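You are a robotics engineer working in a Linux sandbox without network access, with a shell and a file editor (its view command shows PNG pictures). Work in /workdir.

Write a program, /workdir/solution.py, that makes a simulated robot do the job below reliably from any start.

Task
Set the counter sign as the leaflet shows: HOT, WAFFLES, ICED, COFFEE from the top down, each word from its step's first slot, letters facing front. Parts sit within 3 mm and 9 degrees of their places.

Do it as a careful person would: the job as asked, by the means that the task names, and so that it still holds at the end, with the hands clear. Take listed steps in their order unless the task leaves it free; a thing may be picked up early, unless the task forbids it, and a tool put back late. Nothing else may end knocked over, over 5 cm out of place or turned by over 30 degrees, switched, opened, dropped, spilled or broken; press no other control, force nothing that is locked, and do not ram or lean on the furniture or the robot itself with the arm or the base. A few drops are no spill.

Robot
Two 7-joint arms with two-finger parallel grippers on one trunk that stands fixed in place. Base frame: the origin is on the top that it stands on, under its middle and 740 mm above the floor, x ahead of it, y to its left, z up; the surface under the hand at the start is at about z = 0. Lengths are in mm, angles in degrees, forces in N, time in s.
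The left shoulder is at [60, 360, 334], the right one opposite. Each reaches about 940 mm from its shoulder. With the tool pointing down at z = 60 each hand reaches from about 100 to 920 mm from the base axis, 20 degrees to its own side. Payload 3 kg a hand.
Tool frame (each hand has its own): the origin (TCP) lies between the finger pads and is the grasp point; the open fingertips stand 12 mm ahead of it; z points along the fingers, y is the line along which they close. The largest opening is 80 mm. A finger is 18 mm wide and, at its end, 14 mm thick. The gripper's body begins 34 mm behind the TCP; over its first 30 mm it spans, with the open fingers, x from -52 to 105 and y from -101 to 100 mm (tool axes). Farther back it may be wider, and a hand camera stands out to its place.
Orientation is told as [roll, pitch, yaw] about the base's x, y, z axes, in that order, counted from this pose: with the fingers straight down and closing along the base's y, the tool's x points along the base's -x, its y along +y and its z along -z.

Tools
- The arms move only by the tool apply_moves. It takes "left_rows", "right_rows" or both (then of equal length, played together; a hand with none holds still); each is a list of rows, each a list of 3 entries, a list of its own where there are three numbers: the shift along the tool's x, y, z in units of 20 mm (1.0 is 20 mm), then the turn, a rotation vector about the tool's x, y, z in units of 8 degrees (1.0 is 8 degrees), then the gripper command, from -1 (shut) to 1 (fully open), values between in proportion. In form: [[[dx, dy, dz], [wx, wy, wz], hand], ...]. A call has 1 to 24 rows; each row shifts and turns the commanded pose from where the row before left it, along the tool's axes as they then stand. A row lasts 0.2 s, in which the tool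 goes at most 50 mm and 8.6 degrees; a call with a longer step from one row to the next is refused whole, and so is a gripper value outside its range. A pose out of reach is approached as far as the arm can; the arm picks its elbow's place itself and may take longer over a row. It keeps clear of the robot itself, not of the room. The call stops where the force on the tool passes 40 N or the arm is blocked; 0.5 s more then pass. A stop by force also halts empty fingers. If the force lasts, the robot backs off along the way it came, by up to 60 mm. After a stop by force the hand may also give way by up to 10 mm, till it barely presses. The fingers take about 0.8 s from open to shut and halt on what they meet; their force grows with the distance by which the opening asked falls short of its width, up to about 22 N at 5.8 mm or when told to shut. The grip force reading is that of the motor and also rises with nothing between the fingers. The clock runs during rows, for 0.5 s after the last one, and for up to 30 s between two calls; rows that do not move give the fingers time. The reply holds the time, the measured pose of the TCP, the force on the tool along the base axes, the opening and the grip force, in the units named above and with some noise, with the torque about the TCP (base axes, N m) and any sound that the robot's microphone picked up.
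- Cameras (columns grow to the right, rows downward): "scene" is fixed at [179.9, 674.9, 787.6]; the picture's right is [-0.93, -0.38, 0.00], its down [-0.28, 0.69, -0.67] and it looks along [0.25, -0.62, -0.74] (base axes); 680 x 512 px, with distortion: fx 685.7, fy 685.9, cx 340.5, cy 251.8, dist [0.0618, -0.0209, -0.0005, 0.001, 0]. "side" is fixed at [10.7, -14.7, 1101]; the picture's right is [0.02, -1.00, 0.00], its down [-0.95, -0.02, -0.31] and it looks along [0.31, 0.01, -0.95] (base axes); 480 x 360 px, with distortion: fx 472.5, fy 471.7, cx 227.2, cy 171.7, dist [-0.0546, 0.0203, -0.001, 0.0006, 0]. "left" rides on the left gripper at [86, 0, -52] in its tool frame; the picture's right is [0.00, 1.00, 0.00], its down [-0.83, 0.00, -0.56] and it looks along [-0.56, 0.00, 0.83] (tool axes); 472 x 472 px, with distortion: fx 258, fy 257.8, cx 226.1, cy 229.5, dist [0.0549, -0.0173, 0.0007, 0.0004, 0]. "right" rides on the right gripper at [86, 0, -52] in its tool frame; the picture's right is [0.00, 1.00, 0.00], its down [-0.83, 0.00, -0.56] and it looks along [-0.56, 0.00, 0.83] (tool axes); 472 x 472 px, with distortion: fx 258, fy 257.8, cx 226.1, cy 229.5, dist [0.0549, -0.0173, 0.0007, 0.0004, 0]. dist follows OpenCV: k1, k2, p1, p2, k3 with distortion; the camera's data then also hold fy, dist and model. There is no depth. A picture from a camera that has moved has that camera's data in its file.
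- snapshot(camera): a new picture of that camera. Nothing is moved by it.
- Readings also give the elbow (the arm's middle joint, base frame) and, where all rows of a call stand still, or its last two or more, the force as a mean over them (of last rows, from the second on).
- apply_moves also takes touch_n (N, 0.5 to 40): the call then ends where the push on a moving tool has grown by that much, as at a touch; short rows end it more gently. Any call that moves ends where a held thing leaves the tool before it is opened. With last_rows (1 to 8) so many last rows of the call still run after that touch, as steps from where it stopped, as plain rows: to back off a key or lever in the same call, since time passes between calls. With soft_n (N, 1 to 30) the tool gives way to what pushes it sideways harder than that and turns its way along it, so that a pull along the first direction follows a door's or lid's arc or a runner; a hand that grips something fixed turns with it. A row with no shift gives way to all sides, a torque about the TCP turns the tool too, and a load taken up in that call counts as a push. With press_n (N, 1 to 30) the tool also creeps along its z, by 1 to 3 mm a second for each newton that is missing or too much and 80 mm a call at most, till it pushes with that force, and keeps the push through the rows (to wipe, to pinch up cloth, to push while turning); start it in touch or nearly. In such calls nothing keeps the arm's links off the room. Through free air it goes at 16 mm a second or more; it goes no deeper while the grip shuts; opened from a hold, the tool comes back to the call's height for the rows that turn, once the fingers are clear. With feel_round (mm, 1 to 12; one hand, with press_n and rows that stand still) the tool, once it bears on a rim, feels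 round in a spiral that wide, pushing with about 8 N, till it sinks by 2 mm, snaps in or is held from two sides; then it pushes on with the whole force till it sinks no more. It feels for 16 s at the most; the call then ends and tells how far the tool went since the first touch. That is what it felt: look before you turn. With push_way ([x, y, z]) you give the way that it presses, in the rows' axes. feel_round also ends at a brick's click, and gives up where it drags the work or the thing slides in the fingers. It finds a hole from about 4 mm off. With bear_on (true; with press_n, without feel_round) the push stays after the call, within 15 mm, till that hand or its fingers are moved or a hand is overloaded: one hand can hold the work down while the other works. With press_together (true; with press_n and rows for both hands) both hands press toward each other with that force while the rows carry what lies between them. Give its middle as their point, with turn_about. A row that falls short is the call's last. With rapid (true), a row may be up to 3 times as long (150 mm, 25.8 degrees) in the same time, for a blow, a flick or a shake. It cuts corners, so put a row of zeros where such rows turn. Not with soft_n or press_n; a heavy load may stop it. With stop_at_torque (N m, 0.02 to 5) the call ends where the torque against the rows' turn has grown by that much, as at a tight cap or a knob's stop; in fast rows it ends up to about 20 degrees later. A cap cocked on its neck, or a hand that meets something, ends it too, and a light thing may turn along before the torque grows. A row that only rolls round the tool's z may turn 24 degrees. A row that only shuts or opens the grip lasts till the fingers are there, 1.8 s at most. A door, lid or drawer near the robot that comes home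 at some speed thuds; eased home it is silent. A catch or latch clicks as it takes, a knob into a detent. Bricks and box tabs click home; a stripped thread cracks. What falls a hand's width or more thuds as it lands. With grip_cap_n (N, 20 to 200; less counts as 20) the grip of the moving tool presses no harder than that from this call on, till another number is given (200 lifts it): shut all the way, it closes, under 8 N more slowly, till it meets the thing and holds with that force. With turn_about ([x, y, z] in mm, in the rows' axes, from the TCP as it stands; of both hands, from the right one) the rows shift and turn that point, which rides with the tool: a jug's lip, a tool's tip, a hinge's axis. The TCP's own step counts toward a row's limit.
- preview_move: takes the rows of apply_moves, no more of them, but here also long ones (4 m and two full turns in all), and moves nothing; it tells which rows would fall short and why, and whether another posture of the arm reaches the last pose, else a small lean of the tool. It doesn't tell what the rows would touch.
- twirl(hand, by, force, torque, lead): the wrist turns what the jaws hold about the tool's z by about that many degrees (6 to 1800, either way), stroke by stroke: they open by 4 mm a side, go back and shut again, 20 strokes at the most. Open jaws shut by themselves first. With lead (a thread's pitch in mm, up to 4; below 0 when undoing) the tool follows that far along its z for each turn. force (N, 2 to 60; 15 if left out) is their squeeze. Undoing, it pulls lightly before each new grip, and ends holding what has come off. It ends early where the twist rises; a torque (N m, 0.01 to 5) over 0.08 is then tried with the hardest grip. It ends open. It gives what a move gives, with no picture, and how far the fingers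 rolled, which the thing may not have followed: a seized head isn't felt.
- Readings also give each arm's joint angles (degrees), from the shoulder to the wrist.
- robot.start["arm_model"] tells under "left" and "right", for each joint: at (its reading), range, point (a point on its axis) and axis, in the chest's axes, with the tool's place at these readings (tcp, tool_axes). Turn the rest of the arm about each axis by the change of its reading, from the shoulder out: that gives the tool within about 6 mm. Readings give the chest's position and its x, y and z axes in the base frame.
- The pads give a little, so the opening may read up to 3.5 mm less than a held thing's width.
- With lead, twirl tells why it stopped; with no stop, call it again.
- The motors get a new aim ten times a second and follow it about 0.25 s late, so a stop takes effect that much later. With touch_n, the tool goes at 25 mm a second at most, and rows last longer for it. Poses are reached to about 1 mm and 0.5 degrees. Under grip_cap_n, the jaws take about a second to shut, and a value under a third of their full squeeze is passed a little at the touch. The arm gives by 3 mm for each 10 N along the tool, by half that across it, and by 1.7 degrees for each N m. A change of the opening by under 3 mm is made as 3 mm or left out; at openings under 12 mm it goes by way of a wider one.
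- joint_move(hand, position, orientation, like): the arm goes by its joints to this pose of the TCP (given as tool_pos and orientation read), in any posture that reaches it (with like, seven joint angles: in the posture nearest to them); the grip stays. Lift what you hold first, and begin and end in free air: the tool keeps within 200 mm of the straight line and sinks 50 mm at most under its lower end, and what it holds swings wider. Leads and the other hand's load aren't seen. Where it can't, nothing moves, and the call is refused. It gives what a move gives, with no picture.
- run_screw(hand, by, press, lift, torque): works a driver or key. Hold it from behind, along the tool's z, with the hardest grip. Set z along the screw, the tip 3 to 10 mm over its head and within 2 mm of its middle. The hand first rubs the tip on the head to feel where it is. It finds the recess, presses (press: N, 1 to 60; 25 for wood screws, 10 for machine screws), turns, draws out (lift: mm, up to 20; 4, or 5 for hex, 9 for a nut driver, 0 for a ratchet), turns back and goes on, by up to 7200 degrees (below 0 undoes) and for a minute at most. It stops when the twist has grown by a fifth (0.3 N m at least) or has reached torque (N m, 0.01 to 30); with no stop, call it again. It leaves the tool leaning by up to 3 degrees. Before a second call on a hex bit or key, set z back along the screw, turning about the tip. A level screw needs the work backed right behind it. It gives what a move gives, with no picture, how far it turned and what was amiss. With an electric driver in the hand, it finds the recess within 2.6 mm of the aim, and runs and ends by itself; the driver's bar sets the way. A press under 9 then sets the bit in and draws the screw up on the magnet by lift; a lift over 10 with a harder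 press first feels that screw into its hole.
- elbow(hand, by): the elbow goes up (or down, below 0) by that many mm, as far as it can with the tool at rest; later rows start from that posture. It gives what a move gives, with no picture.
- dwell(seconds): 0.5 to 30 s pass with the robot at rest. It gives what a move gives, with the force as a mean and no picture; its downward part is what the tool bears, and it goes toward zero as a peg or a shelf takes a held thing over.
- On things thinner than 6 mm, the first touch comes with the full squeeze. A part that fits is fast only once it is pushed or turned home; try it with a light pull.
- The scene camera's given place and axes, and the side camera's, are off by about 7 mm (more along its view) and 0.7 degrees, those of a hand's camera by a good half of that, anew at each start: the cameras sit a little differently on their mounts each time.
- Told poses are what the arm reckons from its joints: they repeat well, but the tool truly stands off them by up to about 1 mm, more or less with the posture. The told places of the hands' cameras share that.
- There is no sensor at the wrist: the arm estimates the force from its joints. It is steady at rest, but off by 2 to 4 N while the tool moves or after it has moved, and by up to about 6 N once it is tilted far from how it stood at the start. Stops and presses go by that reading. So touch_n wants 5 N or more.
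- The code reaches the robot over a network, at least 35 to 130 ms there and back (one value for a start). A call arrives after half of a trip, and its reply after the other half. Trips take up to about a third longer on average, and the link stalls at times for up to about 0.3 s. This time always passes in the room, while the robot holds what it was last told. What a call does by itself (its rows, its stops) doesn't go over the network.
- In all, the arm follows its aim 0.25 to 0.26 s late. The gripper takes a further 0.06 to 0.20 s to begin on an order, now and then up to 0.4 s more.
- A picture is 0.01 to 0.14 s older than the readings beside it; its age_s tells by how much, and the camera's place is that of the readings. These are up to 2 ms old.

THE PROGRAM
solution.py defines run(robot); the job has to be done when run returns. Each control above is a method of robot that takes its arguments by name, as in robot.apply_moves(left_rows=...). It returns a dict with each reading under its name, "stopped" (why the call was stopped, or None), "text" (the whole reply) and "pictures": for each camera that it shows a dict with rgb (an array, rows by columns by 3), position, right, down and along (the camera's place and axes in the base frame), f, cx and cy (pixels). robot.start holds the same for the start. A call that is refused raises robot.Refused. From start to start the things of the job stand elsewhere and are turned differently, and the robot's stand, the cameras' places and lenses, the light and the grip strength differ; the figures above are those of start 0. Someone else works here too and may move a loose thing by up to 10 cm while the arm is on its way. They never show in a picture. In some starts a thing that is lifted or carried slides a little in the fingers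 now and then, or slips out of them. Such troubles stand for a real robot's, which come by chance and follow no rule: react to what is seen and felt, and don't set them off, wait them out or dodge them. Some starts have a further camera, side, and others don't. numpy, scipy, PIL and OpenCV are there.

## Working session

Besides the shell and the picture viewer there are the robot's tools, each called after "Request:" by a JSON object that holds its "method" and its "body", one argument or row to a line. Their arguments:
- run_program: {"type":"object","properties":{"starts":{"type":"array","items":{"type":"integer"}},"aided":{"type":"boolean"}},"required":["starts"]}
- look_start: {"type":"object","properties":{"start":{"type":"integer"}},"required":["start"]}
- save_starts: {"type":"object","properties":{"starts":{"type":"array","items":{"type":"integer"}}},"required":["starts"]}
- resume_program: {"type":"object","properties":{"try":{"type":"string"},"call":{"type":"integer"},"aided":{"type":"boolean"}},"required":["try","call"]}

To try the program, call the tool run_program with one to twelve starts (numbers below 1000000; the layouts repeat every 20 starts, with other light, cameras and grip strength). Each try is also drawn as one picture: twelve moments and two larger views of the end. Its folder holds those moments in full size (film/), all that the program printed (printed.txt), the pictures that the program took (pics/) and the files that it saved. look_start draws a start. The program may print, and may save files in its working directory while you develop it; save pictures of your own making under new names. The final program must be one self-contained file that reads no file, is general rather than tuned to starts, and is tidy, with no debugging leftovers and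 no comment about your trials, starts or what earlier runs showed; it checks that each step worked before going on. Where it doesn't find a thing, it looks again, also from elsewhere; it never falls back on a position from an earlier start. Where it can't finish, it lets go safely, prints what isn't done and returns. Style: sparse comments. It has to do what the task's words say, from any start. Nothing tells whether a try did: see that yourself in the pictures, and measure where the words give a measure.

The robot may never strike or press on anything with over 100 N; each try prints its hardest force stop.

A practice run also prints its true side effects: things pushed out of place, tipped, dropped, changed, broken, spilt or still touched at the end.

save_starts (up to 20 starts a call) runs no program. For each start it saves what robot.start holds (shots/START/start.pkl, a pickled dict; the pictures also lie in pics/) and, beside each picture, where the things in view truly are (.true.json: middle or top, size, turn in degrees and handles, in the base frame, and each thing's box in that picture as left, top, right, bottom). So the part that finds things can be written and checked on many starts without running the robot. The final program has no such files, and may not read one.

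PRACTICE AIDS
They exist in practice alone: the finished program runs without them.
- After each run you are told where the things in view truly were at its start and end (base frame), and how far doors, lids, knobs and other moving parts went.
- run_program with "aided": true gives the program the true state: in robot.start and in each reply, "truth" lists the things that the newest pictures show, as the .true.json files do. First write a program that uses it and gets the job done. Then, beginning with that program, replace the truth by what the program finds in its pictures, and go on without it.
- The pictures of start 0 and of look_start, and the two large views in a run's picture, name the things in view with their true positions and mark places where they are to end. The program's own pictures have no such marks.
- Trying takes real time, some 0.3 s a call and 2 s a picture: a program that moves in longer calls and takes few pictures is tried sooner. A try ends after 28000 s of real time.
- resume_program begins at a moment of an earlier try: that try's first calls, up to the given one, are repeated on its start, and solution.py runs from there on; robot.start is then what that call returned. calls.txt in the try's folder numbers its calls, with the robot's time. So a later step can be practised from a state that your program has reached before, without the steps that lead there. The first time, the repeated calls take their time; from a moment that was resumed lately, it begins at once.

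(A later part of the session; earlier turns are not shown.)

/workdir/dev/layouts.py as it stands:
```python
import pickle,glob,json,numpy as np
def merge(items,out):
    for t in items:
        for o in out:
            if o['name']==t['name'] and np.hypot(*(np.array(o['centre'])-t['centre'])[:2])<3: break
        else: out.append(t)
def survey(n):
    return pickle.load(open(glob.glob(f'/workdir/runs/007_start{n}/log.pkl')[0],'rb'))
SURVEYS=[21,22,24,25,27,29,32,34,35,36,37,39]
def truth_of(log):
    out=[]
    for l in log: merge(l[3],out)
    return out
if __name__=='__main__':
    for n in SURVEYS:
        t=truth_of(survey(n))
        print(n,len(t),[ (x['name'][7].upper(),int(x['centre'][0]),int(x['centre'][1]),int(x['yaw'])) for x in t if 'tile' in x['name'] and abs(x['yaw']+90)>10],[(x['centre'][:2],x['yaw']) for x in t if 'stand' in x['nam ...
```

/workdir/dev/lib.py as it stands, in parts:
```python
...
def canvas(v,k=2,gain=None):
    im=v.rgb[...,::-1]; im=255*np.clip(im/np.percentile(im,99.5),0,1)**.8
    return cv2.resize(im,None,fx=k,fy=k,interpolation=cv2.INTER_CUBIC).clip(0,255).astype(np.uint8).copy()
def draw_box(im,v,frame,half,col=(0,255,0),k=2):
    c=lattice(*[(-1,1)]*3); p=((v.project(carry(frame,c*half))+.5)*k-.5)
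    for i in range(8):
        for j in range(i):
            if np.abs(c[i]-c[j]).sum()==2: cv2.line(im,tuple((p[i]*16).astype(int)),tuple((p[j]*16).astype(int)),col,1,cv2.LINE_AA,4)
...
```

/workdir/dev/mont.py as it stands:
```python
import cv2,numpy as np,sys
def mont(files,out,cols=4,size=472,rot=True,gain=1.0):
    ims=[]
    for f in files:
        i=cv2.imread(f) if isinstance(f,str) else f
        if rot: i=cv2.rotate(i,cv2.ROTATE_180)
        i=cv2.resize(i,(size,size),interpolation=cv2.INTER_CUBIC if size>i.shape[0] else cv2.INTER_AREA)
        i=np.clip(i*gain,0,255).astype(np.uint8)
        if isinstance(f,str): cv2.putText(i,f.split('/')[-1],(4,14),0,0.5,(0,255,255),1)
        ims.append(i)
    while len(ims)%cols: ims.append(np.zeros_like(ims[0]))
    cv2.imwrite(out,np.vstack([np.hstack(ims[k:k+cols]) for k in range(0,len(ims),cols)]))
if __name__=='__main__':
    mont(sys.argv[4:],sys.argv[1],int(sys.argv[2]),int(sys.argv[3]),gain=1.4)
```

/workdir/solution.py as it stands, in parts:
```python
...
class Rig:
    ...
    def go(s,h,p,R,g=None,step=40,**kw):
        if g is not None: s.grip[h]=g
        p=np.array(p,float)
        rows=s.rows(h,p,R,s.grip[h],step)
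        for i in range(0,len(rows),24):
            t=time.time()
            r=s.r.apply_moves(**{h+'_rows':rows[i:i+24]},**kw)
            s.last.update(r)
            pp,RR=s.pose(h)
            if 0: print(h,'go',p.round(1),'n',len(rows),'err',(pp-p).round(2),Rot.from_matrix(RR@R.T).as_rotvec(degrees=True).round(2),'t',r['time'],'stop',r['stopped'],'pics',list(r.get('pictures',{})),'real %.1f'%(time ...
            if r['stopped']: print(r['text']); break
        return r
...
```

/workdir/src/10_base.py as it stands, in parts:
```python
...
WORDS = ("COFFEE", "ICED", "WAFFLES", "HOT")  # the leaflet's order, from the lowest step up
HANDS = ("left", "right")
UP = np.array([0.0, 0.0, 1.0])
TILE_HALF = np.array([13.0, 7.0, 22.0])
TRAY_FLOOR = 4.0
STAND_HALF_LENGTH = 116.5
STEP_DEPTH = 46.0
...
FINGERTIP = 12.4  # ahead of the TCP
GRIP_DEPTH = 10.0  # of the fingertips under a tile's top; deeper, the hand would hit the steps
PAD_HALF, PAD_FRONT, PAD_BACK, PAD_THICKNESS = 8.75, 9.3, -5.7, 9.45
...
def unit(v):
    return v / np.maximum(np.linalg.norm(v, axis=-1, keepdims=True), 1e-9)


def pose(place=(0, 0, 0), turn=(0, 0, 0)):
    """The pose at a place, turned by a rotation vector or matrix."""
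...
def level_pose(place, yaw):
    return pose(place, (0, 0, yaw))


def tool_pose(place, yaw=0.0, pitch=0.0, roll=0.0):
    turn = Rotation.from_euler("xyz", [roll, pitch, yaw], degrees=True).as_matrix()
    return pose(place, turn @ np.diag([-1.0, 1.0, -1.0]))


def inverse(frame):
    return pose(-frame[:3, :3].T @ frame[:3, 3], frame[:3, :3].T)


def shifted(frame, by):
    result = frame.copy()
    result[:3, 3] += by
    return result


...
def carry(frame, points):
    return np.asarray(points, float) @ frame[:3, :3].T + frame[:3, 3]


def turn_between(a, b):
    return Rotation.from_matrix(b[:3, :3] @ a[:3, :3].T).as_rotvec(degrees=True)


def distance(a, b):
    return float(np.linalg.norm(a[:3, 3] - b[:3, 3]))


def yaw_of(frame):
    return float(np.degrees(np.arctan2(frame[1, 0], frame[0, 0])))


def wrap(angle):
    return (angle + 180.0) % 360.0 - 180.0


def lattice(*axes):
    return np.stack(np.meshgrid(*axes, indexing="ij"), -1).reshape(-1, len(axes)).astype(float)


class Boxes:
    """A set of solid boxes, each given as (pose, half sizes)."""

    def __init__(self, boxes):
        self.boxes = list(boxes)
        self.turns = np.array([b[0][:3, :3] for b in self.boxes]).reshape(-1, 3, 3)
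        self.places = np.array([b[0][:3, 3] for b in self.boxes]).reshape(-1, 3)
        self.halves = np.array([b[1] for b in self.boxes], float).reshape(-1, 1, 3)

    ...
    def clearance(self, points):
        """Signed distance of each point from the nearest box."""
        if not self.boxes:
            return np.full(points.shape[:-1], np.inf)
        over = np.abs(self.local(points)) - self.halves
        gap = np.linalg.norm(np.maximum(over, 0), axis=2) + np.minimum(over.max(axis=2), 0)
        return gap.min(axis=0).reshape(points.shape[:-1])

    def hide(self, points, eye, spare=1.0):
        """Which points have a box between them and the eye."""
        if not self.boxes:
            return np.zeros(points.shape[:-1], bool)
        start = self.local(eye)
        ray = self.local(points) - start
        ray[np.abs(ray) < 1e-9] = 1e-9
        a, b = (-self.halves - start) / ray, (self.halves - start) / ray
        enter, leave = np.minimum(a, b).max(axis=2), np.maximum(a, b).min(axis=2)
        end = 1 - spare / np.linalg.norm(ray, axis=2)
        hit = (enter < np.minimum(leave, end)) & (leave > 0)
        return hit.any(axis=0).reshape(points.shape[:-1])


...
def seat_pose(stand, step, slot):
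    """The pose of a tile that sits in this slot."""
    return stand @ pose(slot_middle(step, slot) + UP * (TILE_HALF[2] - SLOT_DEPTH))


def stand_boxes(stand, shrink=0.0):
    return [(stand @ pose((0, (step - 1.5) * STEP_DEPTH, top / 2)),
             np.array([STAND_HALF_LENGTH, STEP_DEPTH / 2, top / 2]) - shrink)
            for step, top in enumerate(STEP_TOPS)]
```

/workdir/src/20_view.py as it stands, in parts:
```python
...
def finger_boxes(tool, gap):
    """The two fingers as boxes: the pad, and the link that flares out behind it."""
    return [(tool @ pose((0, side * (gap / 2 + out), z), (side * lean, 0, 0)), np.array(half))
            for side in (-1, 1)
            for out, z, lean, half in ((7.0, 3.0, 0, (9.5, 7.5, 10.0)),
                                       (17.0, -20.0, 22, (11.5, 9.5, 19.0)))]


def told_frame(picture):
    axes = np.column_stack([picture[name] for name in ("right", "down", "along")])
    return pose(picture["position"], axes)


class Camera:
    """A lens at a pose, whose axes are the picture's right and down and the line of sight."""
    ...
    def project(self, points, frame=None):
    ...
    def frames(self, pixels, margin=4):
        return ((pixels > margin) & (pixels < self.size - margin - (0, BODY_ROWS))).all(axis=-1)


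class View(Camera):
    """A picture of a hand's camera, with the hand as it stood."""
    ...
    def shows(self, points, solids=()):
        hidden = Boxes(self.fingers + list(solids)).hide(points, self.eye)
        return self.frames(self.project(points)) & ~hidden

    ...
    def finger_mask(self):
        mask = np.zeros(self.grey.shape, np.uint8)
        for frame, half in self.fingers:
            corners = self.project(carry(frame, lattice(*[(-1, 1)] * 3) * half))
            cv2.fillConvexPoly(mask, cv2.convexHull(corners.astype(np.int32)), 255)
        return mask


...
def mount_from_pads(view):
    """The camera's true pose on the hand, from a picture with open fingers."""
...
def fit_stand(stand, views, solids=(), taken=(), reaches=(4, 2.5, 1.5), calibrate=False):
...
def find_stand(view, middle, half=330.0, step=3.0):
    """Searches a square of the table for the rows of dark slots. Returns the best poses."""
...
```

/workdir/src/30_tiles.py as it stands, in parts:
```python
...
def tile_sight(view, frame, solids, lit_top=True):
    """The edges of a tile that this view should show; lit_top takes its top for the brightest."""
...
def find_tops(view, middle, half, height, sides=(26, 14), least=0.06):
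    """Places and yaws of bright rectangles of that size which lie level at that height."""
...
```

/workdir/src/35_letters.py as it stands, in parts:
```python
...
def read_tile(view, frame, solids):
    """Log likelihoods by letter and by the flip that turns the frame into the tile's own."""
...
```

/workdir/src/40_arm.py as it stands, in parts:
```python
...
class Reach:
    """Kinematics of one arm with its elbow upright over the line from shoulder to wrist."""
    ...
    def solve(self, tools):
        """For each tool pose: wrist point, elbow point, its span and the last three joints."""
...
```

```bash
cd /workdir; python3 - <<'E'
s=open('src/10_base.py').read()
s=s.replace("TRAY_FLOOR = 4.0\n","TRAY_HALF = (150.0, 134.0)\nTRAY_FLOOR, TRAY_RIM = 4.0, 12.0\nRAILS = (-100.0, 0.0, 100.0)\n")
s=s.replace("GRIP_DEPTH = 10.0","GRIP_DEPTH = 9.5")
s=s.replace('''class Boxes:''','''class Trouble(Exception):
    """A step did not go as planned."""


class Boxes:''')
s=s.replace('''    def hide(self''','''    def near(self, points, margin):
        """The boxes that may come within the margin of these points."""
        flat = points.reshape(-1, 3)
        low, high = flat.min(axis=0), flat.max(axis=0)
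        extent = (np.abs(self.turns) * self.halves).sum(axis=2) + (high - low) / 2 + margin
        close = (np.abs(self.places - (low + high) / 2) < extent).all(axis=1)
        return Boxes(itertools.compress(self.boxes, close))

    def hide(self''')
open('src/10_base.py','w').write(s)
E
cat > src/45_arm.py <<'E'


def hand_points(gap):
    """Points on the outside of the fingers, the hand's body and the wrist, in the tool's axes."""
    fingers = [lattice(np.linspace(-half, half, 4),
                       side * (gap / 2 + np.array([1, thickness / 2, thickness])), [z])
               for side in (-1, 1)
               for z, thickness, half in ((FINGERTIP, 13.5, 9), (2.4, 13.5, 9),
                                          (-7.6, 16.2, 10), (-22, 26, 10.5))]
    across, along = np.linspace(-52, 105, 13), np.linspace(-101, 101, 16)
    body = [lattice(across, along, [-34.5]), lattice(across[::3], along[[0, -1]], [-65, -100]),
            lattice(across[[0, -1]], along[::3], [-65, -100])]
    angles, z = lattice(np.radians(np.arange(0, 360, 45)), [-150, -210]).T
    return np.concatenate(fingers + body + [np.c_[60 * np.cos(angles), 60 * np.sin(angles), z]])


def sweep(start, goal, turn=None, step=35.0):
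    """Poses a row apart from start to goal; turn picks the way round the vertical."""
    if turn is None:
        turn = wrap(heading(goal) - heading(start))
    rest = turn_between(pose(turn=UP * turn) @ start, goal)
    rows = max(distance(start, goal) / step, (abs(turn) + np.linalg.norm(rest)) / 7.5, 1)
    rest = pose(turn=-UP * turn)[:3, :3] @ rest
    return np.array([pose(start[:3, 3] + part * (goal - start)[:3, 3],
                          (pose(turn=UP * turn * part) @ pose(turn=rest * part) @ start)[:3, :3])
                     for part in np.linspace(0, 1, int(np.ceil(rows)) + 1)[1:]])


def heading(tool):
    return float(np.degrees(np.arctan2(-tool[0, 1], tool[1, 1])))


class Arm:
    """Moves one arm and takes the pictures of its hand."""

    def __init__(self, robot, hand, readings):
        self.robot, self.hand, self.readings = robot, hand, readings
        self.reach = Reach(robot.start, hand)
        self.side = self.reach.side
        self.lens = robot.start["pictures"][hand]
        self.told_mount = self.mount = inverse(self.tool) @ told_frame(self.lens)
        self.opening = 80.0
        self.held = self.hold = None  # the tile in the fingers, and the tool's pose on it

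    def read(self, name):
        return self.readings[f"{self.hand}_{name}"]

    @property
    def tool(self):
        roll, pitch, yaw = self.read("orientation")
        return tool_pose(self.read("tool_pos"), yaw, pitch, roll)

    @property
    def gap(self):
        return self.read("finger_gap")

    def look(self):
        picture = self.robot.snapshot(camera=self.hand)["pictures"][self.hand]
        turn = told_frame(picture)[:3, :3] @ self.told_mount[:3, :3].T
        view = View(picture, pose(self.read("tool_pos"), turn), self.gap, self.mount)
        dbg_view(self, view, picture)  #DBG
        return view

    def reaches(self, tools):
        """Which poses the arm reaches at ease, with its wrist, elbow and last joint there."""
        wrist, elbow, span, joints = self.reach.solve(tools)
        twist, flex, last = joints.T
        (least, most), (low, high) = self.reach.ranges[5:]
        easy = ((span > 222) & (span < 700) & (twist < 80) & (flex > least + 6) & (flex < most - 6)
                & (last > low + 6) & (last < high - 6)
                & (np.linalg.norm((wrist - self.reach.shoulder)[:, :2], axis=1) > 170))
        return easy, wrist, elbow, last

    def rows(self, poses):
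        steps = [inverse(a) @ b for a, b in zip([self.tool, *poses], poses)]
        return [[(step[:3, 3] / 20).tolist(), (turn_between(np.eye(4), step) / 8).tolist(),
                 self.opening / 40 - 1] for step in steps]

    def play(self, rows, **options):
        """Runs the rows and returns why they were stopped, if they were."""
        for first in range(0, len(rows), 24):
            try:
                reply = self.robot.apply_moves(
                    **{f"{self.hand}_rows": rows[first:first + 24]}, **options)
            except self.robot.Refused as refusal:
                raise Trouble(f"a move was refused: {refusal}") from None
            self.readings.update(reply)
            dbg_move(self, rows[first:first + 24], options, reply)  #DBG
            if reply["stopped"]:
                return reply["stopped"]
        return None

    def follow(self, poses):
        stopped = self.play(self.rows(poses))
        if stopped or distance(self.tool, poses[-1]) > 12:
            raise Trouble(f"the {self.hand} arm did not arrive: {stopped}")

    def move(self, goal, step=35.0):
        self.follow(sweep(self.tool, goal, step=step))

    def rise(self, by):
        self.move(shifted(self.tool, UP * by), step=15)

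    def settle(self, goal):
        """Takes up the play in the joints by coming to the goal from one side each time."""
        aside = np.r_[unit(goal[:3, 3] * (1, 1, 0) - self.reach.shoulder * (1, 1, 0))[:2], 0]
        aside = 1.5 * aside + 1.5 * np.cross(UP, aside) + 2.5 * UP
        for _ in range(4):
            miss = (self.tool - goal)[:3, 3]
            dbg('  settle miss', miss, turn_between(goal, self.tool))  #DBG
            if np.hypot(*miss[:2]) < 0.35 and abs(miss[2]) < 1 and np.linalg.norm(
                    turn_between(goal, self.tool)) < 0.7:
                return
            start = shifted(goal, aside)
            self.follow([*sweep(self.tool, start), start, goal])

    def set_opening(self, opening):
        self.opening = float(np.clip(opening, 0, 80))
        self.play(self.rows([self.tool]))

    def allows(self, poses):
        """Whether the robot itself expects to follow these poses."""
        keep = np.unique(np.linspace(0, len(poses) - 1, min(len(poses), 24)).astype(int))
        try:
            reply = self.robot.preview_move(**{f"{self.hand}_rows": self.rows(poses[keep])})
        except self.robot.Refused:
            return False
        if "short" in reply["text"]: dbg('  PREVIEW', reply["text"][:300])  #DBG
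        return "short" not in reply["text"]
E
cat > src/38_room.py <<'E'


# ---------------------------------------------------------------- trays and leaflet

def find_tray(views, middle, half=300.0, step=3.0):
    """The pose of a grey-green tray near this place, or None."""
    total = count = 0
    for view in views:
        smooth = cv2.blur(view.rgb, (5, 5)) + 3
        hue, valid = view.plan(np.log(smooth[..., 0] / smooth[..., 1]), middle, half, 8.0, step)
        total = total + valid * np.sign(np.percentile(hue[valid], 8) + 0.06 - hue)
        count = count + valid
    green = (total / np.maximum(count, 1)).T.astype(np.float32)
    size = len(green)
    inner = tuple(int(2 * side / step) // 2 * 2 + 1 for side in TRAY_HALF)
    best = (0.4, None)
    for yaw in np.arange(-90.0, 90.0, 1.5):
        turn = cv2.getRotationMatrix2D(((size - 1) / 2,) * 2, yaw, 1)
        turned = cv2.warpAffine(green, turn, (size, size))
        inside, with_ring = (cv2.boxFilter(turned, -1, tuple(np.add(inner, ring)), normalize=False,
                                           borderType=cv2.BORDER_CONSTANT) for ring in (0, 8))
        score = (2 * inside - with_ring) / np.prod(inner)
        if score.max() > best[0]:
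            row, column = np.unravel_index(score.argmax(), score.shape)
            offset = (np.array([column, row]) - (size - 1) / 2) * step
            best = (score.max(), level_pose((*middle, 0), yaw) @ pose((*offset, 0)))
    return best[1]


def tray_boxes(tray):
    x, y = TRAY_HALF
    parts = [((0, 0, 0), (x, y, TRAY_FLOOR))]
    for side in (-1, 1):
        parts += [((side * (x - 2), 0, 0), (5, y, TRAY_RIM)), ((0, side * (y - 2), 0), (x, 5, TRAY_RIM))]
    return [(tray @ pose(place), np.array(half, float)) for place, half in parts]


def raised_points(first, second):
    """Points in space from two pictures taken side by side."""
    images = [np.clip(128 * view.grey / (cv2.blur(view.grey, (41, 41)) + 4), 0, 255).astype(np.uint8)
              for view in (first, second)]
    free = 255 - cv2.dilate(first.finger_mask(), np.ones((25, 25)))
    corners = cv2.goodFeaturesToTrack(cv2.blur(images[0], (3, 3)), 900, 0.03, 5, mask=free)
    if corners is None:
        return np.zeros((0, 3))
    rays = first.rays(corners)
    guess = second.project(first.eye + 330 * rays).astype(np.float32).reshape(-1, 1, 2)
    ends, found, _ = cv2.calcOpticalFlowPyrLK(*images, corners, guess, winSize=(15, 15), maxLevel=2,
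                                              flags=cv2.OPTFLOW_USE_INITIAL_FLOW)
    others, base = second.rays(ends), second.eye - first.eye
    across = np.cross(rays, others)
    depth = (np.cross(base, others) * across).sum(axis=1) / np.maximum((across ** 2).sum(axis=1), 1e-9)
    points = first.eye + depth[:, None] * rays
    good = ((found.ravel() > 0) & (np.linalg.norm(second.project(points) - ends[:, 0], axis=1) < 0.7)
            & first.frames(corners[:, 0], 10) & second.shows(points) & (depth > 130) & (depth < 700))
    return points[good & (points[:, 2] > 20)]


def find_leaflet(points):
    """The steep, printed sheet among these points as a box, or None."""
    if len(points) < 40:
        return None
    picks = points[np.random.default_rng(0).integers(len(points), size=(600, 3))]
    normals = unit(np.cross(picks[:, 1] - picks[:, 0], picks[:, 2] - picks[:, 0]))
    close = np.abs(normals @ points.T - (normals * picks[:, 0]).sum(axis=1)[:, None]) < 4
    close &= ((np.abs(normals[:, 2]) < 0.75) & (np.linalg.norm(normals, axis=1) > 0.5))[:, None]
    inside = close[close.sum(axis=1).argmax()]
    if inside.sum() < 40:
        return None
    for _ in range(3):
        middle = points[inside].mean(axis=0)
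        normal = np.linalg.svd(points[inside] - middle, full_matrices=False)[2][2]
        inside = np.abs((points - middle) @ normal) < 4
    normal *= np.sign(normal[2])
    across = unit(np.cross(UP, normal))
    slope = np.cross(normal, across)
    middle += across * np.percentile((points[inside] - middle) @ across, (2, 98)).mean()
    middle += slope * (LEAFLET_HALF[1] - 20 - middle[2] / slope[2])
    half = np.array(LEAFLET_HALF)
    return pose(middle - normal * (half[2] - 3), np.column_stack([across, slope, normal])), half
E
sed -i 's/^RAILS = .*/&\nLEAFLET_HALF = (290.0, 185.0, 30.0)/' src/10_base.py
cat > src/50_scene.py <<'E'


# ---------------------------------------------------------------- what is known of the table

class Tile:
    """A loose tile. Once its letter is read, its frame is the tile's own."""

    def __init__(self, frame, upright=0.0):
        self.frame = frame
        self.scores = np.zeros((len(LETTERS), len(FLIPS)))
        self.scores[:, 1::2] -= upright
        self.letter = None
        self.read_from = []
        self.failures = Counter()

    @property
    def box(self):
        return self.frame, TILE_HALF


class Scene:
    def __init__(self):
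        self.stand = None
        self.trays = {}
        self.leaflets = []
        self.loose = []
        self.seated = {}
        self.room = None

    def seat(self, step, slot):
        return seat_pose(self.stand, step, slot)

    def things(self, skip=None):
        """Everything that stands up from the table."""
        boxes = self.leaflets + [tile.box for tile in self.loose if tile is not skip]
        if self.stand is not None:
            boxes += stand_boxes(self.stand) + [(self.seat(*key), TILE_HALF) for key in self.seated]
        return boxes

    def solids(self, skip=None):
        table = (pose((0, 0, -50)), np.array([2000.0, 2000.0, 50.0]))
        return Boxes(self.things(skip) + [table]
                     + [box for tray in self.trays.values() for box in tray_boxes(tray)])

    def floor(self, points):
        height = np.zeros(np.shape(points)[:-1])
        for tray in self.trays.values():
            on_tray = (np.abs(carry(inverse(tray), points)[..., :2]) < TRAY_HALF).all(axis=-1)
            height = np.where(on_tray, TRAY_FLOOR, height)
        return height

    def measure_room(self):
        """The stretch of table that the things on it show to be free of walls."""
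        corners = np.concatenate([carry(tray, lattice((-1, 1), (-1, 1), [0]) * (*TRAY_HALF, 0))
                                  for tray in self.trays.values()])
        self.room = (corners[:, 0].max() + 170, corners[:, 1].min() - 120, corners[:, 1].max() + 120)

    def missing(self):
        return sum(map(len, WORDS)) - len(self.seated) - len(self.loose)

    def unread(self):
        return [tile for tile in self.loose if tile.letter is None]

    def name_tiles(self):
        """Gives each tile its letter once that is clearly the likeliest of those left."""
        while True:
            left = Counter("".join(WORDS))
            left.subtract([*self.seated.values(), *(tile.letter for tile in self.loose)])
            spent = np.array([[-15.0 * (left[letter] < 1)] for letter in LETTERS])
            best = (6.0, None, None)
            for tile in self.unread():
                scores = (tile.scores + spent).ravel()
                second, first = np.argsort(scores)[-2:]
                if scores[first] - scores[second] > best[0]:
                    best = (scores[first] - scores[second], tile, first)
            _, tile, index = best
            if tile is None:
                return
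            tile.letter = LETTERS[index // len(FLIPS)]
            tile.frame = tile.frame @ FLIPS[index % len(FLIPS)]
            dbg('  named', tile.letter, tile.frame[:3, 3], '%.0f' % yaw_of(tile.frame), 'margin %.0f' % best[0])  #DBG

    def fit_tile(self, frame, views, skip=None, freedom=(4, 4, 0.7, 0, 0, 6), reaches=(4, 2.5, 1.5)):
        things = self.things(skip)
        return Fit(frame, [tile_sight(view, frame, things) for view in views], freedom, reaches)

    def read_letters(self, view):
        for tile in self.unread():
            fit = self.fit_tile(tile.frame, [view], tile, (2, 2, 0.1, 0, 0, 1), (3, 1.5))
            if fit.share > 0.65:
                others = [(frame, half + 1) for frame, half in self.things(tile)]
                tile.scores += read_tile(view, fit.frame, others)
        self.name_tiles()

    def add_standing(self, views, middle, half=280.0, upright=0.0):
        """Adds the standing tiles that all these pictures agree on."""
        height = TRAY_FLOOR + 2 * TILE_HALF[2]
        for place, yaw, _ in find_tops(views[0], middle, half, height, least=0.1)[:60]:
            place[2] = self.floor(place) + TILE_HALF[2]
            things = self.things()
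            if Boxes(things).clearance(place[None])[0] < 5 or not views[0].shows(place + UP * 22, things):
                continue
            fit = self.fit_tile(level_pose(place, yaw), views, freedom=(5, 5, 1.5, 0, 0, 8))
            if fit.share > 0.8 and fit.count >= 14 and abs(fit.step[2]) < 4:
                frame = self.fit_tile(level_pose((*fit.frame[:2, 3], place[2]), yaw_of(fit.frame)),
                                      views, freedom=(5, 5, 0, 0, 0, 8)).frame
                self.loose.append(Tile(frame, upright))
                dbg('  tile', frame[:3, 3], '%.0f' % yaw_of(frame), fit.count, '%.2f %.1f' % (fit.share, fit.step[2]))  #DBG

    def free_spots(self, tile, radius):
        """Places on the trays and the table with level room around them, the nearest first."""
        front, right, left = self.room
        spots = lattice(np.arange(190, front - 70, 17), np.arange(right + 110, left - 110, 17), [6])
        uneven = self.things(tile)
        for tray in self.trays.values():
            uneven += tray_boxes(tray)[1:] + [(tray @ pose((x, 0, 0)), np.array([13, 112, 10]))
                                              for x in RAILS]
        spots = spots[Boxes(uneven).clearance(spots) > radius]
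        spots[:, 2] = self.floor(spots)
        cost = np.linalg.norm(spots - tile.frame[:3, 3], axis=1) + 150 * (spots[:, 2] == 0)
        return spots[np.argsort(cost)]
E
cat > src/60_plan.py <<'E'


# ---------------------------------------------------------------- planning

def clear(scene, arm, tools, points, margin, skip=None):
    """Which tool poses the arm reaches with these points of the hand clear of everything."""
    tools = np.asarray(tools).reshape(-1, 4, 4)
    good, wrist, elbow, _ = arm.reaches(tools)
    solids = scene.solids(skip)
    good &= solids.clearance(np.stack([wrist, elbow], axis=1)).min(axis=1) > 70
    for index in np.flatnonzero(good):
        cloud = carry(tools[index], points)
        x, y, z = cloud.T
        low = z < 420
        good[index] = (
            np.hypot(x - arm.reach.shoulder[0], np.abs(y) - abs(arm.reach.shoulder[1])).min() > 105
            and np.hypot(x, y).min() > 125
            and (scene.room is None or not low.any()
                 or x[low].max() < scene.room[0] and scene.room[1] < y.min() < y.max() < scene.room[2])
            and solids.near(cloud, margin).clearance(cloud).min() > margin)
    return good


def route(scene, arm, start, goal, points, skip=None, lowest=60.0):
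    """Legs up, across and down that lead the hand from start to goal, or None."""
    turn = wrap(heading(goal) - heading(start))
    first, last = arm.reaches(np.array([start, goal]))[3]
    turn += 360 * round((last - first - turn) / 360) if abs(last - first - turn) > 250 else 0
    outward = unit((start[:3, 3] / 2 + goal[:3, 3] / 2 - arm.reach.shoulder) * (1, 1, 0))
    for height in np.arange(max(lowest, min(start[2, 3], goal[2, 3])), 500.0, 25.0):
        high = [shifted(end, UP * max(height - end[2, 3], 0)) for end in (start, goal)]
        across = sweep(*high, turn)
        parts = np.linspace(0, np.pi, len(across) + 1)[1:, None]
        for bulge in (0, 50, 110):
            leg = across.copy()
            leg[:, :3, 3] += bulge * np.sin(parts) * outward
            if np.linalg.norm(np.diff([high[0], *leg], axis=0)[:, :3, 3], axis=1).max() > 48:
                continue
            if clear(scene, arm, leg, points, 12.0, skip).all():
                up, down = sweep(start, high[0], step=20), sweep(high[1], goal, step=20)
                if not clear(scene, arm, down, points, 0.0, skip).all():
                    return None
                return [part for part, needed in ((up, distance(start, high[0]) > 1), (leg, True),
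                                                  (down, distance(high[1], goal) > 1)) if needed]
    return None


def resting_axes(frame):
    """The turn of the tile's frame that brings its most vertical axis up, and the halves then."""
    axis = np.abs(frame[2, :3]).argmax()
    z = np.eye(3)[axis] * np.sign(frame[2, axis])
    x = np.eye(3)[1 if axis == 0 else 0]
    turn = np.column_stack([x, np.cross(z, x), z])
    return pose(turn=turn), np.abs(turn.T) @ TILE_HALF


def holds(frame, yaws=(0, 180), leans=(0,), shifts=(0,)):
    """Tool poses on a resting tile, in its frame, each with the width that the fingers meet."""
    turn, half = resting_axes(frame)
    result = []
    for lean, shift, yaw in itertools.product(leans, shifts, yaws):
        angle = np.radians(abs(lean))
        ahead = FINGERTIP * np.cos(angle) + 9 * np.sin(angle)
        depth = min(GRIP_DEPTH + 9 * np.sin(angle), 2 * half[2] - 1.8)
        tool = pose(turn=UP * yaw) @ tool_pose((shift, 0, half[2] - depth + ahead), pitch=lean)
        result.append((turn @ tool, 2 * half[1 if yaw % 180 == 0 else 0]))
    return result


def with_tile(hold, width):
    """The points of a hand that holds a tile."""
    corners = lattice((-1, 0, 1), (-1, 1), (-1, 0, 1)) * TILE_HALF
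    return np.concatenate([hand_points(width), carry(inverse(hold), corners)])


class Grip:
    """One way for one arm to hold a tile."""

    def __init__(self, arm, hold, width):
        self.arm, self.hold, self.width = arm, hold, width

    def fits(self, scene, tile, frames, spare=8.0, margin=1.5):
        """At which of these poses of the tile the hand has room to come and go."""
        tools = np.asarray(frames).reshape(-1, 4, 4) @ self.hold
        good = clear(scene, self.arm, tools, hand_points(self.width + spare), margin, tile)
        if good.any():
            tools[:, 2, 3] += 55
            good[good] = clear(scene, self.arm, tools[good], hand_points(self.width + spare), margin, tile)
        return good


def plan_move(scene, arms, tile, seat):
    """The next grip on this tile and where it takes it: to the seat, or to a better resting pose."""
    arms = sorted(arms, key=lambda arm: np.linalg.norm(arm.reach.shoulder - tile.frame[:3, 3])
                  + 400 * tile.failures[arm.hand])
    seating = [Grip(arm, *hold) for arm in arms for hold in holds(seat)]
    seating = [grip for grip in seating if grip.fits(scene, tile, seat, 3.5, 0.3)[0]]
    if tile.frame[2, 2] > 0.9:
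        for grip in seating:
            if grip.fits(scene, tile, tile.frame)[0]:
                yield grip, seat
        grips = [Grip(arm, *hold) for lean in (0, 20, -20, 35, -32, 45) for arm in arms
                 for hold in holds(tile.frame, (0, 180, 90, 270), [lean])]
        rests = [level_pose(spot + UP * TILE_HALF[2], yaw_of(seat) + turn)
                 for spot in scene.free_spots(tile, 24)[:240:3] for turn in (0, 45, -45, 90, -90, 180)]
        yield from transfers(scene, tile, grips, rests, seating)


def transfers(scene, tile, grips, rests, then):
    """Grips and resting poses to which they can take the tile, so that one of the next fits."""
    grips = [grip for grip in grips if grip.fits(scene, tile, tile.frame)[0]]
    for first in range(0, len(rests) if grips else 0, 48):
        batch = np.array(rests[first:first + 48])
        useful = np.zeros(len(batch), bool)
        for grip in then:
            useful |= grip.fits(scene, tile, batch, 14, 6)
        for grip in grips if useful.any() else ():
            for rest in batch[useful][grip.fits(scene, tile, batch[useful], 10, 3)][:2]:
                yield grip, rest


def viewpoints(target, azimuths, elevations, ranges, mount):
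    """Tool poses whose camera has the target in its picture, seen from these directions."""
    tools = []
    for azimuth, elevation, reach in lattice(azimuths, elevations, ranges):
        eye = target + pose(turn=(0, 0, azimuth))[:3, :3] @ pose(turn=(0, -elevation, 0))[:3, 0] * reach
        for swing, pitch in itertools.product((0, -30, 30, -60, 60), (-15, 5, 25)):
            tool = tool_pose((0, 0, 0), azimuth + 180 + swing, pitch)
            tools.append(shifted(tool, eye - tool[:3, :3] @ mount[:3, 3]))
    return np.array(tools)


def reading_worth(camera, faces, things=None):
    """How well the camera would show each of these tile fronts."""
    points = np.array([carry(face, lattice((-10, 10), [-TILE_HALF[1]], (-6, 18))) for face in faces])
    toward = camera.eye - points.mean(axis=1)
    facing = -(unit(toward) * np.array([face[:3, 1] for face in faces])).sum(axis=1)
    detail = facing * camera.focal[0] ** 2 / (toward ** 2).sum(axis=1)
    seen = camera.frames(camera.project(points), 25)
    if things is not None:
        seen &= ~things.hide(points, camera.eye)
    return np.minimum(detail, 1.3) ** 1.5 * (facing > 0.3) * seen.mean(axis=1) ** 3


def plan_reading(scene, arms, faces, weights, avoid=()):
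    """Arms and tool poses from which to read these fronts, above all the first; best first."""
    face, options = faces[0], []
    azimuth = np.degrees(np.arctan2(-face[1, 1], -face[0, 1]))
    upward = -face[2, 1] > 0.7
    for arm in arms:
        tools = viewpoints(face[:3, 3] + UP * 6,
                           np.arange(0, 360, 60) if upward else azimuth + np.array([0, -25, 25, -50, 50]),
                           (60, 80) if upward else (28, 38, 48, 58), (135, 175, 230, 300), arm.mount)
        for tool in tools[arm.reaches(tools)[0]]:
            camera = Camera(arm.lens, tool @ arm.mount)
            if all(np.linalg.norm(camera.eye - eye) > 35 for eye in avoid):
                worth = reading_worth(camera, faces)
                if worth[0] > 0.05:
                    options.append((worth @ weights * (1.3 if arm.busy else 1), arm, tool, camera))
    options.sort(key=lambda option: -option[0])
    ranked, points = [], hand_points(80)
    for hope, arm, tool, camera in options:
        if len(ranked) >= 3 and hope < sorted(r[0] for r in ranked)[-3]:
            break
        if clear(scene, arm, tool, points, 14.0)[0]:
            worth = reading_worth(camera, faces, Boxes(scene.things() + finger_boxes(tool, 80)))
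            if worth[0] > 0.05:
                ranked.append((worth @ weights * (1.3 if arm.busy else 1), arm, tool))
    return [option[1:] for option in sorted(ranked, key=lambda option: -option[0])]
E
sed -i 's/        self.opening = 80.0/&\n        self.busy = True  # not out of the other arm'"'"'s way/' src/45_arm.py
cat > src/70_job.py <<'E'


# ---------------------------------------------------------------- the job

class Job:
    def __init__(self, robot):
        readings = dict(robot.start)
        self.arms = [Arm(robot, hand, readings) for hand in HANDS]
        self.scene = Scene()

    # ------------------------------------------------------------ getting about

    def points(self, arm):
        if arm.held:
            return with_tile(arm.hold, arm.gap)
        return hand_points(max(arm.gap, arm.opening))

    def park(self, arm):
        if arm.busy:
            arm.opening = 80.0
            self.travel(arm, tool_pose((520, 340 * arm.side, 470)), alone=False)
            arm.busy = False

    def travel(self, arm, goal, skip=None, alone=True):
        for other in self.arms if alone else ():
            if other is not arm:
                self.park(other)
        lowest = 60.0 if self.scene.room else 330.0
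        legs = route(self.scene, arm, arm.tool, goal, self.points(arm), skip, lowest)
        if legs is None or not arm.allows(np.concatenate(legs)):
            raise Trouble(f"the {arm.hand} arm has no way to {goal[:3, 3].round()}")
        arm.busy = True
        for leg in legs:
            arm.follow(leg)

    def look_from(self, arm, tool):
        self.travel(arm, tool)
        return arm.look()

    # ------------------------------------------------------------ the first look round

    def survey(self):
        scene, pairs = self.scene, []
        for arm in self.arms:
            self.park(arm)
        for arm in self.arms:
            self.calibrate(arm)
            pairs.append([self.look_from(arm, tool_pose((420, y * arm.side, 330), 0, 25))
                          for y in (260, 320)])
        for arm, views in zip(self.arms, pairs):
            tray = find_tray(views, (350, 290 * arm.side))
            if tray is None:
                raise Trouble(f"no tray is seen on the {arm.hand}")
            scene.trays[arm.hand] = tray
            points = raised_points(*views)
            points = points[(Boxes(stand_boxes(scene.stand)).clearance(points) > 15)
                            & (scene.floor(points) * (points[:, 2] < 70) == 0)]
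            leaflet = find_leaflet(points)
            dbg('tray', tray[:2, 3], yaw_of(tray), 'points', len(points), leaflet and (leaflet[0][:3, 2], carry(leaflet[0], (0, -165, 27))))  #DBG
            scene.leaflets += [leaflet] if leaflet else []
        scene.measure_room()
        for arm, views in zip(self.arms, pairs):
            scene.add_standing(views, scene.trays[arm.hand][:2, 3], upright=10.0)
        dbg('missing', scene.missing())  #DBG

    def calibrate(self, arm):
        """Finds the stand, and with it how the camera sits on the hand."""
        scene, middle = self.scene, np.array([350.0, 0.0])
        views = [self.look_from(arm, tool_pose((400, 20 * arm.side, 330), -20 * arm.side, 25))]
        arm.mount, share = mount_from_pads(views[0])
        stand = find_stand(views[0], middle)[0][1]
        for yaw in (-90, -160):
            tool = tool_pose((0, 0, 0), yaw * arm.side, 20)
            eye = stand[:3, 3] + UP * 350 + tool[:3, 0] * (50, 50, 0)
            views.append(self.look_from(arm, shifted(tool, eye - tool[:3, :3] @ arm.mount[:3, 3])))
        fit = fit_stand(stand, views, reaches=(6, 4, 2.5, 1.5), calibrate=True)
        dbg('calib', arm.hand, share, fit.share, fit.frame[:3, 3], yaw_of(fit.frame), fit.step[6:])  #DBG
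        if fit.share < 0.8:
            raise Trouble("the stand is not found")
        arm.mount = arm.mount @ fit.mount
        scene.stand = level_pose((*fit.frame[:2, 3], 0), yaw_of(fit.frame))

    # ------------------------------------------------------------ reading

    def read_more(self):
        """Takes one more picture of the fronts of unread tiles. Tells whether there was one."""
        faces = []
        for tile in self.scene.unread():
            odds = np.exp(tile.scores - tile.scores.max()).sum(axis=0)
            for side in (0, 2):
                face = tile.frame @ FLIPS[side]
                chance = odds[side:side + 2].sum() / odds.sum()
                if chance > 0.05 and face[2, 1] < 0.7 and len(tile.read_from) < 6:
                    faces.append((chance * (1.5 + face[0, 1]) / (1 + len(tile.read_from)), face, tile))
        faces.sort(key=lambda entry: -entry[0])
        for index, (_, _, tile) in enumerate(faces):
            order = [faces[index]] + faces[:index] + faces[index + 1:]
            weights = np.array([entry[0] for entry in order])
            weights[0] *= 2
            for arm, tool in plan_reading(self.scene, self.arms, [entry[1] for entry in order],
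                                          weights, tile.read_from)[:3]:
                tile.read_from.append((tool @ arm.mount)[:3, 3])
                arm.opening = 80.0
                try:
                    view = self.look_from(arm, tool)
                except Trouble:
                    continue
                dbg('read', tile.frame[:3, 3], arm.hand, tool[:3, 3], heading(tool))  #DBG
                self.scene.read_letters(view)
                return True
        return False

    # ------------------------------------------------------------ handling a tile

    def pick(self, tile, grip):
        arm, scene = grip.arm, self.scene
        arm.opening = grip.width + 14
        self.travel(arm, shifted(tile.frame @ grip.hold, UP * 75))
        views = [arm.look()]
        self.refit(tile, views)
        arm.opening = grip.width + (14 if grip.fits(scene, tile, tile.frame, 14)[0] else 8)
        arm.move(shifted(tile.frame @ grip.hold, UP * 22), step=20)
        views.append(arm.look())
        self.refit(tile, views)
        arm.settle(shifted(tile.frame @ grip.hold, UP * 15))
        arm.move(tile.frame @ grip.hold, step=6)
        arm.set_opening(0)
        dbg('  gap', arm.gap, (inverse(tile.frame) @ arm.tool - grip.hold)[:3, 3])  #DBG
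        if abs(arm.gap - grip.width) > 2:
            raise Trouble("the fingers did not close on the tile")
        scene.loose.remove(tile)
        hold = grip.hold.copy()
        hold[:3, 3] = (inverse(tile.frame) @ arm.tool)[:3, 3]
        hold[:3, 3] -= hold[:3, 1] * (hold[:3, 3] @ hold[:3, 1])
        arm.held, arm.hold = tile, hold
        self.check_hold(arm, arm.look())  #DBG

    def refit(self, tile, views):
        fit = self.scene.fit_tile(tile.frame, views, tile, (4, 4, 0.3, 0, 0, 6), (8, 4, 2))
        dbg('  refit', fit.step[:6], fit.count, '%.2f' % fit.share)  #DBG
        if fit.share < 0.6:
            raise Trouble("the tile is not where it was")
        tile.frame = fit.frame

    def check_hold(self, arm, view):
        frame = view.tool @ inverse(arm.hold)
        fit = Fit(frame, [tile_sight(view, frame, [], lit_top=False)], (2, 1, 2, 0, 3, 0), (5, 3, 1.5), axes=frame[:3, :3])
        dbg('  in hand', fit.step[:6], fit.count, '%.2f' % fit.share, fit.error[[0, 2, 4]])  #DBG

    def follow_stand(self, arm, view):
        scene = self.scene
        things = [(scene.seat(*key), TILE_HALF + 1) for key in scene.seated]
        things += [(view.tool @ inverse(arm.hold), TILE_HALF + 1)] if arm.held else []
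        fit = fit_stand(scene.stand, [view], things, scene.seated)
        dbg('  stand', fit.step[[0, 1, 2, 5]], fit.count, '%.2f' % fit.share, fit.error[:3])  #DBG
        if fit.share < 0.5:
            raise Trouble("the stand is not where it was")
        scene.stand = fit.frame

    def insert(self, arm, step, slot):
        scene = self.scene

        def over(height):
            return shifted(scene.seat(step, slot) @ arm.hold, UP * height)

        self.travel(arm, over(58))
        view = arm.look()
        self.check_hold(arm, view)
        self.follow_stand(arm, view)
        arm.move(over(17), step=12)
        view = arm.look()
        self.check_hold(arm, view)
        self.follow_stand(arm, view)
        arm.settle(over(13))
        stopped = arm.play(arm.rows(sweep(arm.tool, over(-0.5), step=3)), touch_n=7)
        dbg('  down', (arm.tool - over(0))[:3, 3], arm.read('ft_force'), stopped)  #DBG
        if (arm.tool - over(0))[2, 3] > 2:
            arm.move(over(11.5))
            stopped = arm.play(arm.rows([arm.tool] * 3), press_n=6, feel_round=3)
            dbg('  FEEL', (arm.tool - over(0))[:3, 3], arm.read('ft_force'), stopped)  #DBG
            if (arm.tool - over(0))[2, 3] > 2:
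                raise Trouble("the tile does not go in")
        arm.set_opening(arm.gap + 3.6)
        scene.seated[step, slot] = arm.held.letter
        arm.held = None
        arm.rise(25)

    def put_down(self, arm, rest):
        tile = arm.held
        self.travel(arm, shifted(rest @ arm.hold, UP * 60))
        arm.move(shifted(rest @ arm.hold, UP * 6), step=15)
        stopped = arm.play(arm.rows(sweep(arm.tool, shifted(rest @ arm.hold, -UP), step=2)), touch_n=6)
        dbg('  put', (arm.tool - rest @ arm.hold)[:3, 3], arm.read('ft_force'), stopped)  #DBG
        tile.frame = level_pose((*(arm.tool @ inverse(arm.hold))[:2, 3], rest[2, 3]), yaw_of(rest))
        arm.set_opening(arm.gap + 10)
        self.scene.loose.append(tile)
        arm.held = None
        arm.rise(40)

    def fill(self, step, slot, letter):
        scene = self.scene
        for _ in range(6):
            seat = scene.seat(step, slot)
            plans = [(tile, *plan) for tile in scene.loose if tile.letter == letter
                     for plan in itertools.islice(plan_move(scene, self.arms, tile, seat), 1)]
            if not plans:
                raise Trouble(f"no way to get the {letter}")
            tile, grip, target = min(plans, key=lambda plan: (plan[2] is not seat, not plan[1].arm.busy))
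            dbg('FILL', letter, tile.frame[:3, 3], '%.0f' % yaw_of(tile.frame), grip.arm.hand, grip.width, 'seat' if target is seat else target[:3, 3])  #DBG
            self.pick(tile, grip)
            if target is seat:
                return self.insert(grip.arm, step, slot)
            self.put_down(grip.arm, target)

    def run(self):
        self.survey()
        while self.read_more():
            pass
        dbg('unread', [t.frame[:3, 3] for t in self.scene.unread()])  #DBG
        for step, word in enumerate(WORDS):
            for slot, letter in enumerate(word):
                self.fill(step, slot, letter)
        for arm in self.arms:
            self.park(arm)


def run(robot):
    Job(robot).run()
E
cat > src/90_debug.py <<'E'


import time, traceback, pickle
np.set_printoptions(precision=2, suppress=True, linewidth=200)
_out, _views, _state = [], [], {'t': 0, 'calls': 0}
def dbg(*a):
    _out.append('%6.1f ' % _state['t'] + ' '.join(str(np.round(x, 2)) if isinstance(x, float) else str(x) for x in a))
def dbg_view(arm, view, picture):
    job = _state['job']
    p = {k: v for k, v in picture.items() if k != 'rgb'}
    p['jpg'] = cv2.imencode('.png', picture['rgb'], [cv2.IMWRITE_PNG_COMPRESSION, 1])[1]
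    _views.append(dict(picture=p, tool=view.tool, gap=view.gap, mount=arm.mount, hand=arm.hand, hold=arm.hold if arm.held else None,
        stand=job.scene.stand, seated=dict(job.scene.seated), loose=[(t.frame, t.letter) for t in job.scene.loose], trays=dict(job.scene.trays), leaflets=list(job.scene.leaflets), t=_state['t'], truth=_state.get('truth')))
    view.index = len(_views) - 1
    dbg('  [view %d]' % view.index)
def dbg_move(arm, rows, options, reply):
    _state['t'] = reply['time']
    if reply['stopped']: dbg('  STOP', reply['stopped'])
    for line in reply['text'].split('\n'):
        if 'sound' in line or 'heard' in line: dbg('  SOUND', line)
    e = arm.reaches(arm.tool[None])[2][0]
    if np.linalg.norm(e - arm.read('elbow')) > 80: dbg('  ELBOW', e, arm.read('elbow'))
class _Spy:
    def __init__(s, robot): s._r = robot
    def __getattr__(s, n):
        f = getattr(s._r, n)
        if n in ('start', 'Refused'): return f
        def g(**k):
            r = f(**k); _state['calls'] += 1
            if n == 'snapshot': _state['truth'] = r.get('truth')
            return r
        return g
def run(robot):
    t0, c0 = time.time(), time.process_time()
    try:
        _state['job'] = Job(_Spy(robot))
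        _state['job'].run()
    except Exception:
        dbg('EXC', traceback.format_exc())
        print('EXC', traceback.format_exc().split('\n')[-2])
    s = _state['job'].scene
    dbg('END seated', len(s.seated), 'calls', _state['calls'], 'real %.0f cpu %.0f' % (time.time() - t0, time.process_time() - c0))
    print(_out[-1])
    open('out.txt', 'w').write('\n'.join(_out) + '\n')
    pickle.dump(_views, open('views.pkl', 'wb'))
E
cat > build.sh <<'E'
#!/bin/bash
cd /workdir
if [ "$1" = final ]; then cat src/[0-8]*.py | grep -v '#DBG' > solution.py; else cat src/*.py > solution.py; fi
python3 -m py_compile solution.py && wc -l solution.py
E
chmod +x build.sh; ./build.sh
cat >> dev/lib.py <<'E'
def dbg(*a): print(*a)
def load(run):
    import os
    d=sorted(glob.glob(f'/workdir/runs/{run}*'))[-1]
    return pickle.load(open(d+'/views.pkl','rb'))
def vw(e,mount=None):
    p=dict(e['picture']); p['rgb']=cv2.imdecode(p['jpg'],1)
    return View(p,e['tool'],e['gap'],e['mount'] if mount is None else mount)
def scene_of(e):
    s=Scene(); s.stand=e['stand']; s.trays=e['trays']; s.leaflets=e['leaflets']; s.seated=e['seated']
    for f,l in e['loose']:
        t=Tile(f); t.letter=l; s.loose.append(t)
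    if s.trays: s.measure_room()
    return s
def show(run,idx,cols=3,size=620,boxes=True):
    L=load(run); ims=[]
    for i in idx:
        e=L[i]; v=vw(e); im=canvas(v,2)
        if boxes:
            for f,l in e['loose']:
                if v.frames(v.project(f[:3,3])): draw_box(im,v,f,TILE_HALF)
            if e['hold'] is not None: draw_box(im,v,v.tool@inverse(e['hold']),TILE_HALF,(255,255,0))
        im=cv2.rotate(im,cv2.ROTATE_180); cv2.putText(im,str(i),(8,30),0,1,(0,0,255),2); ims.append(im)
    mont(ims,'/workdir/view/a.png',min(cols,len(ims)),size,rot=False)
E
```

```text
1422 solution.py
```

Request:
{"method": "run_program", "body": {
  "starts": [40]
}}

```text
start 40: the program ran to its end; ended at 40 s after 38 calls; force stops 0; side effects: none; picture: runs/008_start40/film.png
truly, at the start (base frame, mm): sign stand middle [312.0, -40.0, 64.0], turned -87.0 degrees; letter c tile middle [253.0, 190.0, 26.0], turned -94.0 degrees; letter o tile middle [268.0, -313.0, 26.0], turned -90.0 degrees; letter f tile middle [362.0, 333.0, 26.0], turned -94.0 degrees; letter f tile middle [260.0, 309.0, 26.0], turned -94.0 degrees; letter e tile middle [456.0, 237.0, 26.0], turned -94.0 degrees; letter e tile middle [368.0, -403.0, 26.0], turned -90.0 degrees; letter i tile middle [268.0, -373.0, 26.0], turned -90.0 degrees; letter c tile middle [368.0, -223.0, 26.0], turned -90.0 degrees; letter e tile middle [468.0, -313.0, 26.0], turned -90.0 degrees; letter d tile middle [452.0, 177.0, 26.0], turned -94.0 degrees; letter w tile middle [397.0, 227.0, 26.0], turned 19.0 degrees; letter a tile middle [268.0, -253.0, 26.0], turned -90.0 degrees; letter f tile middle [468.0, -253.0, 26.0], turned -90.0 degrees; letter f tile middle [468.0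, -373.0, 26.0], turned -90.0 degrees; letter l tile middle [351.0, 153.0, 26.0], turned -94.0 degrees
truly, at the end (base frame, mm): sign stand middle [312.0, -40.0, 64.0], turned -87.0 degrees; letter c tile middle [253.0, 190.0, 26.0], turned -94.0 degrees; letter o tile middle [268.0, -313.0, 26.0], turned -90.0 degrees; letter f tile middle [362.0, 333.0, 26.0], turned -94.0 degrees; letter f tile middle [260.0, 309.0, 26.0], turned -94.0 degrees; letter e tile middle [456.0, 237.0, 26.0], turned -94.0 degrees; letter e tile middle [368.0, -403.0, 26.0], turned -90.0 degrees; letter i tile middle [268.0, -373.0, 26.0], turned -90.0 degrees; letter c tile middle [368.0, -223.0, 26.0], turned -90.0 degrees; letter e tile middle [468.0, -313.0, 26.0], turned -90.0 degrees; letter d tile middle [452.0, 177.0, 26.0], turned -94.0 degrees; letter w tile middle [397.0, 227.0, 26.0], turned 19.0 degrees; letter a tile middle [268.0, -253.0, 26.0], turned -90.0 degrees; letter f tile middle [468.0, -253.0, 26.0], turned -90.0 degrees; letter f tile middle [468.0, -373.0, 26.0], turned -90.0 degrees; letter l tile middle [351.0, 153.0, 26.0], turned -94.0 degrees
EXC <run_path>.Trouble: the right arm has no way to [ 420. -260.  330.]
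  40.3 END seated 0 calls 38 real 20 cpu 3
```

```bash
cd /workdir; grep -v "^  File\|^    " runs/008_start40/out.txt | cut -c1-260; wc -l src/*.py
```

```text
   7.8   [view 0]
  12.8   [view 1]
  17.9   [view 2]
  17.9 calib left 1.0 1.0 [312.02 -39.54  -0.23] -86.78 [-0.68  0.57 -0.37  0.37  0.32 -0.13]
  24.3   [view 3]
  25.4   [view 4]
  30.1   [view 5]
  35.1   [view 6]
  40.3   [view 7]
  40.3 calib right 1.0 1.0 [311.32 -39.63  -0.33] -86.71 [-1.35  0.33 -0.02  0.17  0.6  -0.24]
  40.3 EXC Traceback (most recent call last):
<run_path>.Trouble: the right arm has no way to [ 420. -260.  330.]

  40.3 END seated 0 calls 38 real 20 cpu 3
  162 src/10_base.py
  281 src/20_view.py
   59 src/30_tiles.py
   92 src/35_letters.py
   80 src/38_room.py
   55 src/40_arm.py
  130 src/45_arm.py
  121 src/50_scene.py
  169 src/60_plan.py
  228 src/70_job.py
   45 src/90_debug.py
 1422 total
```

```bash
cd /workdir; python3 - <<'E'
s=open('src/60_plan.py').read()
s=s.replace("""    turn += 360 * round((last - first - turn) / 360) if abs(last - first - turn) > 250 else 0
""","""    turn += 360 * round((arm.side * (last - first) - turn) / 360)
""")
open('src/60_plan.py','w').write(s)
E
./build.sh
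```

```text
1422 solution.py
```

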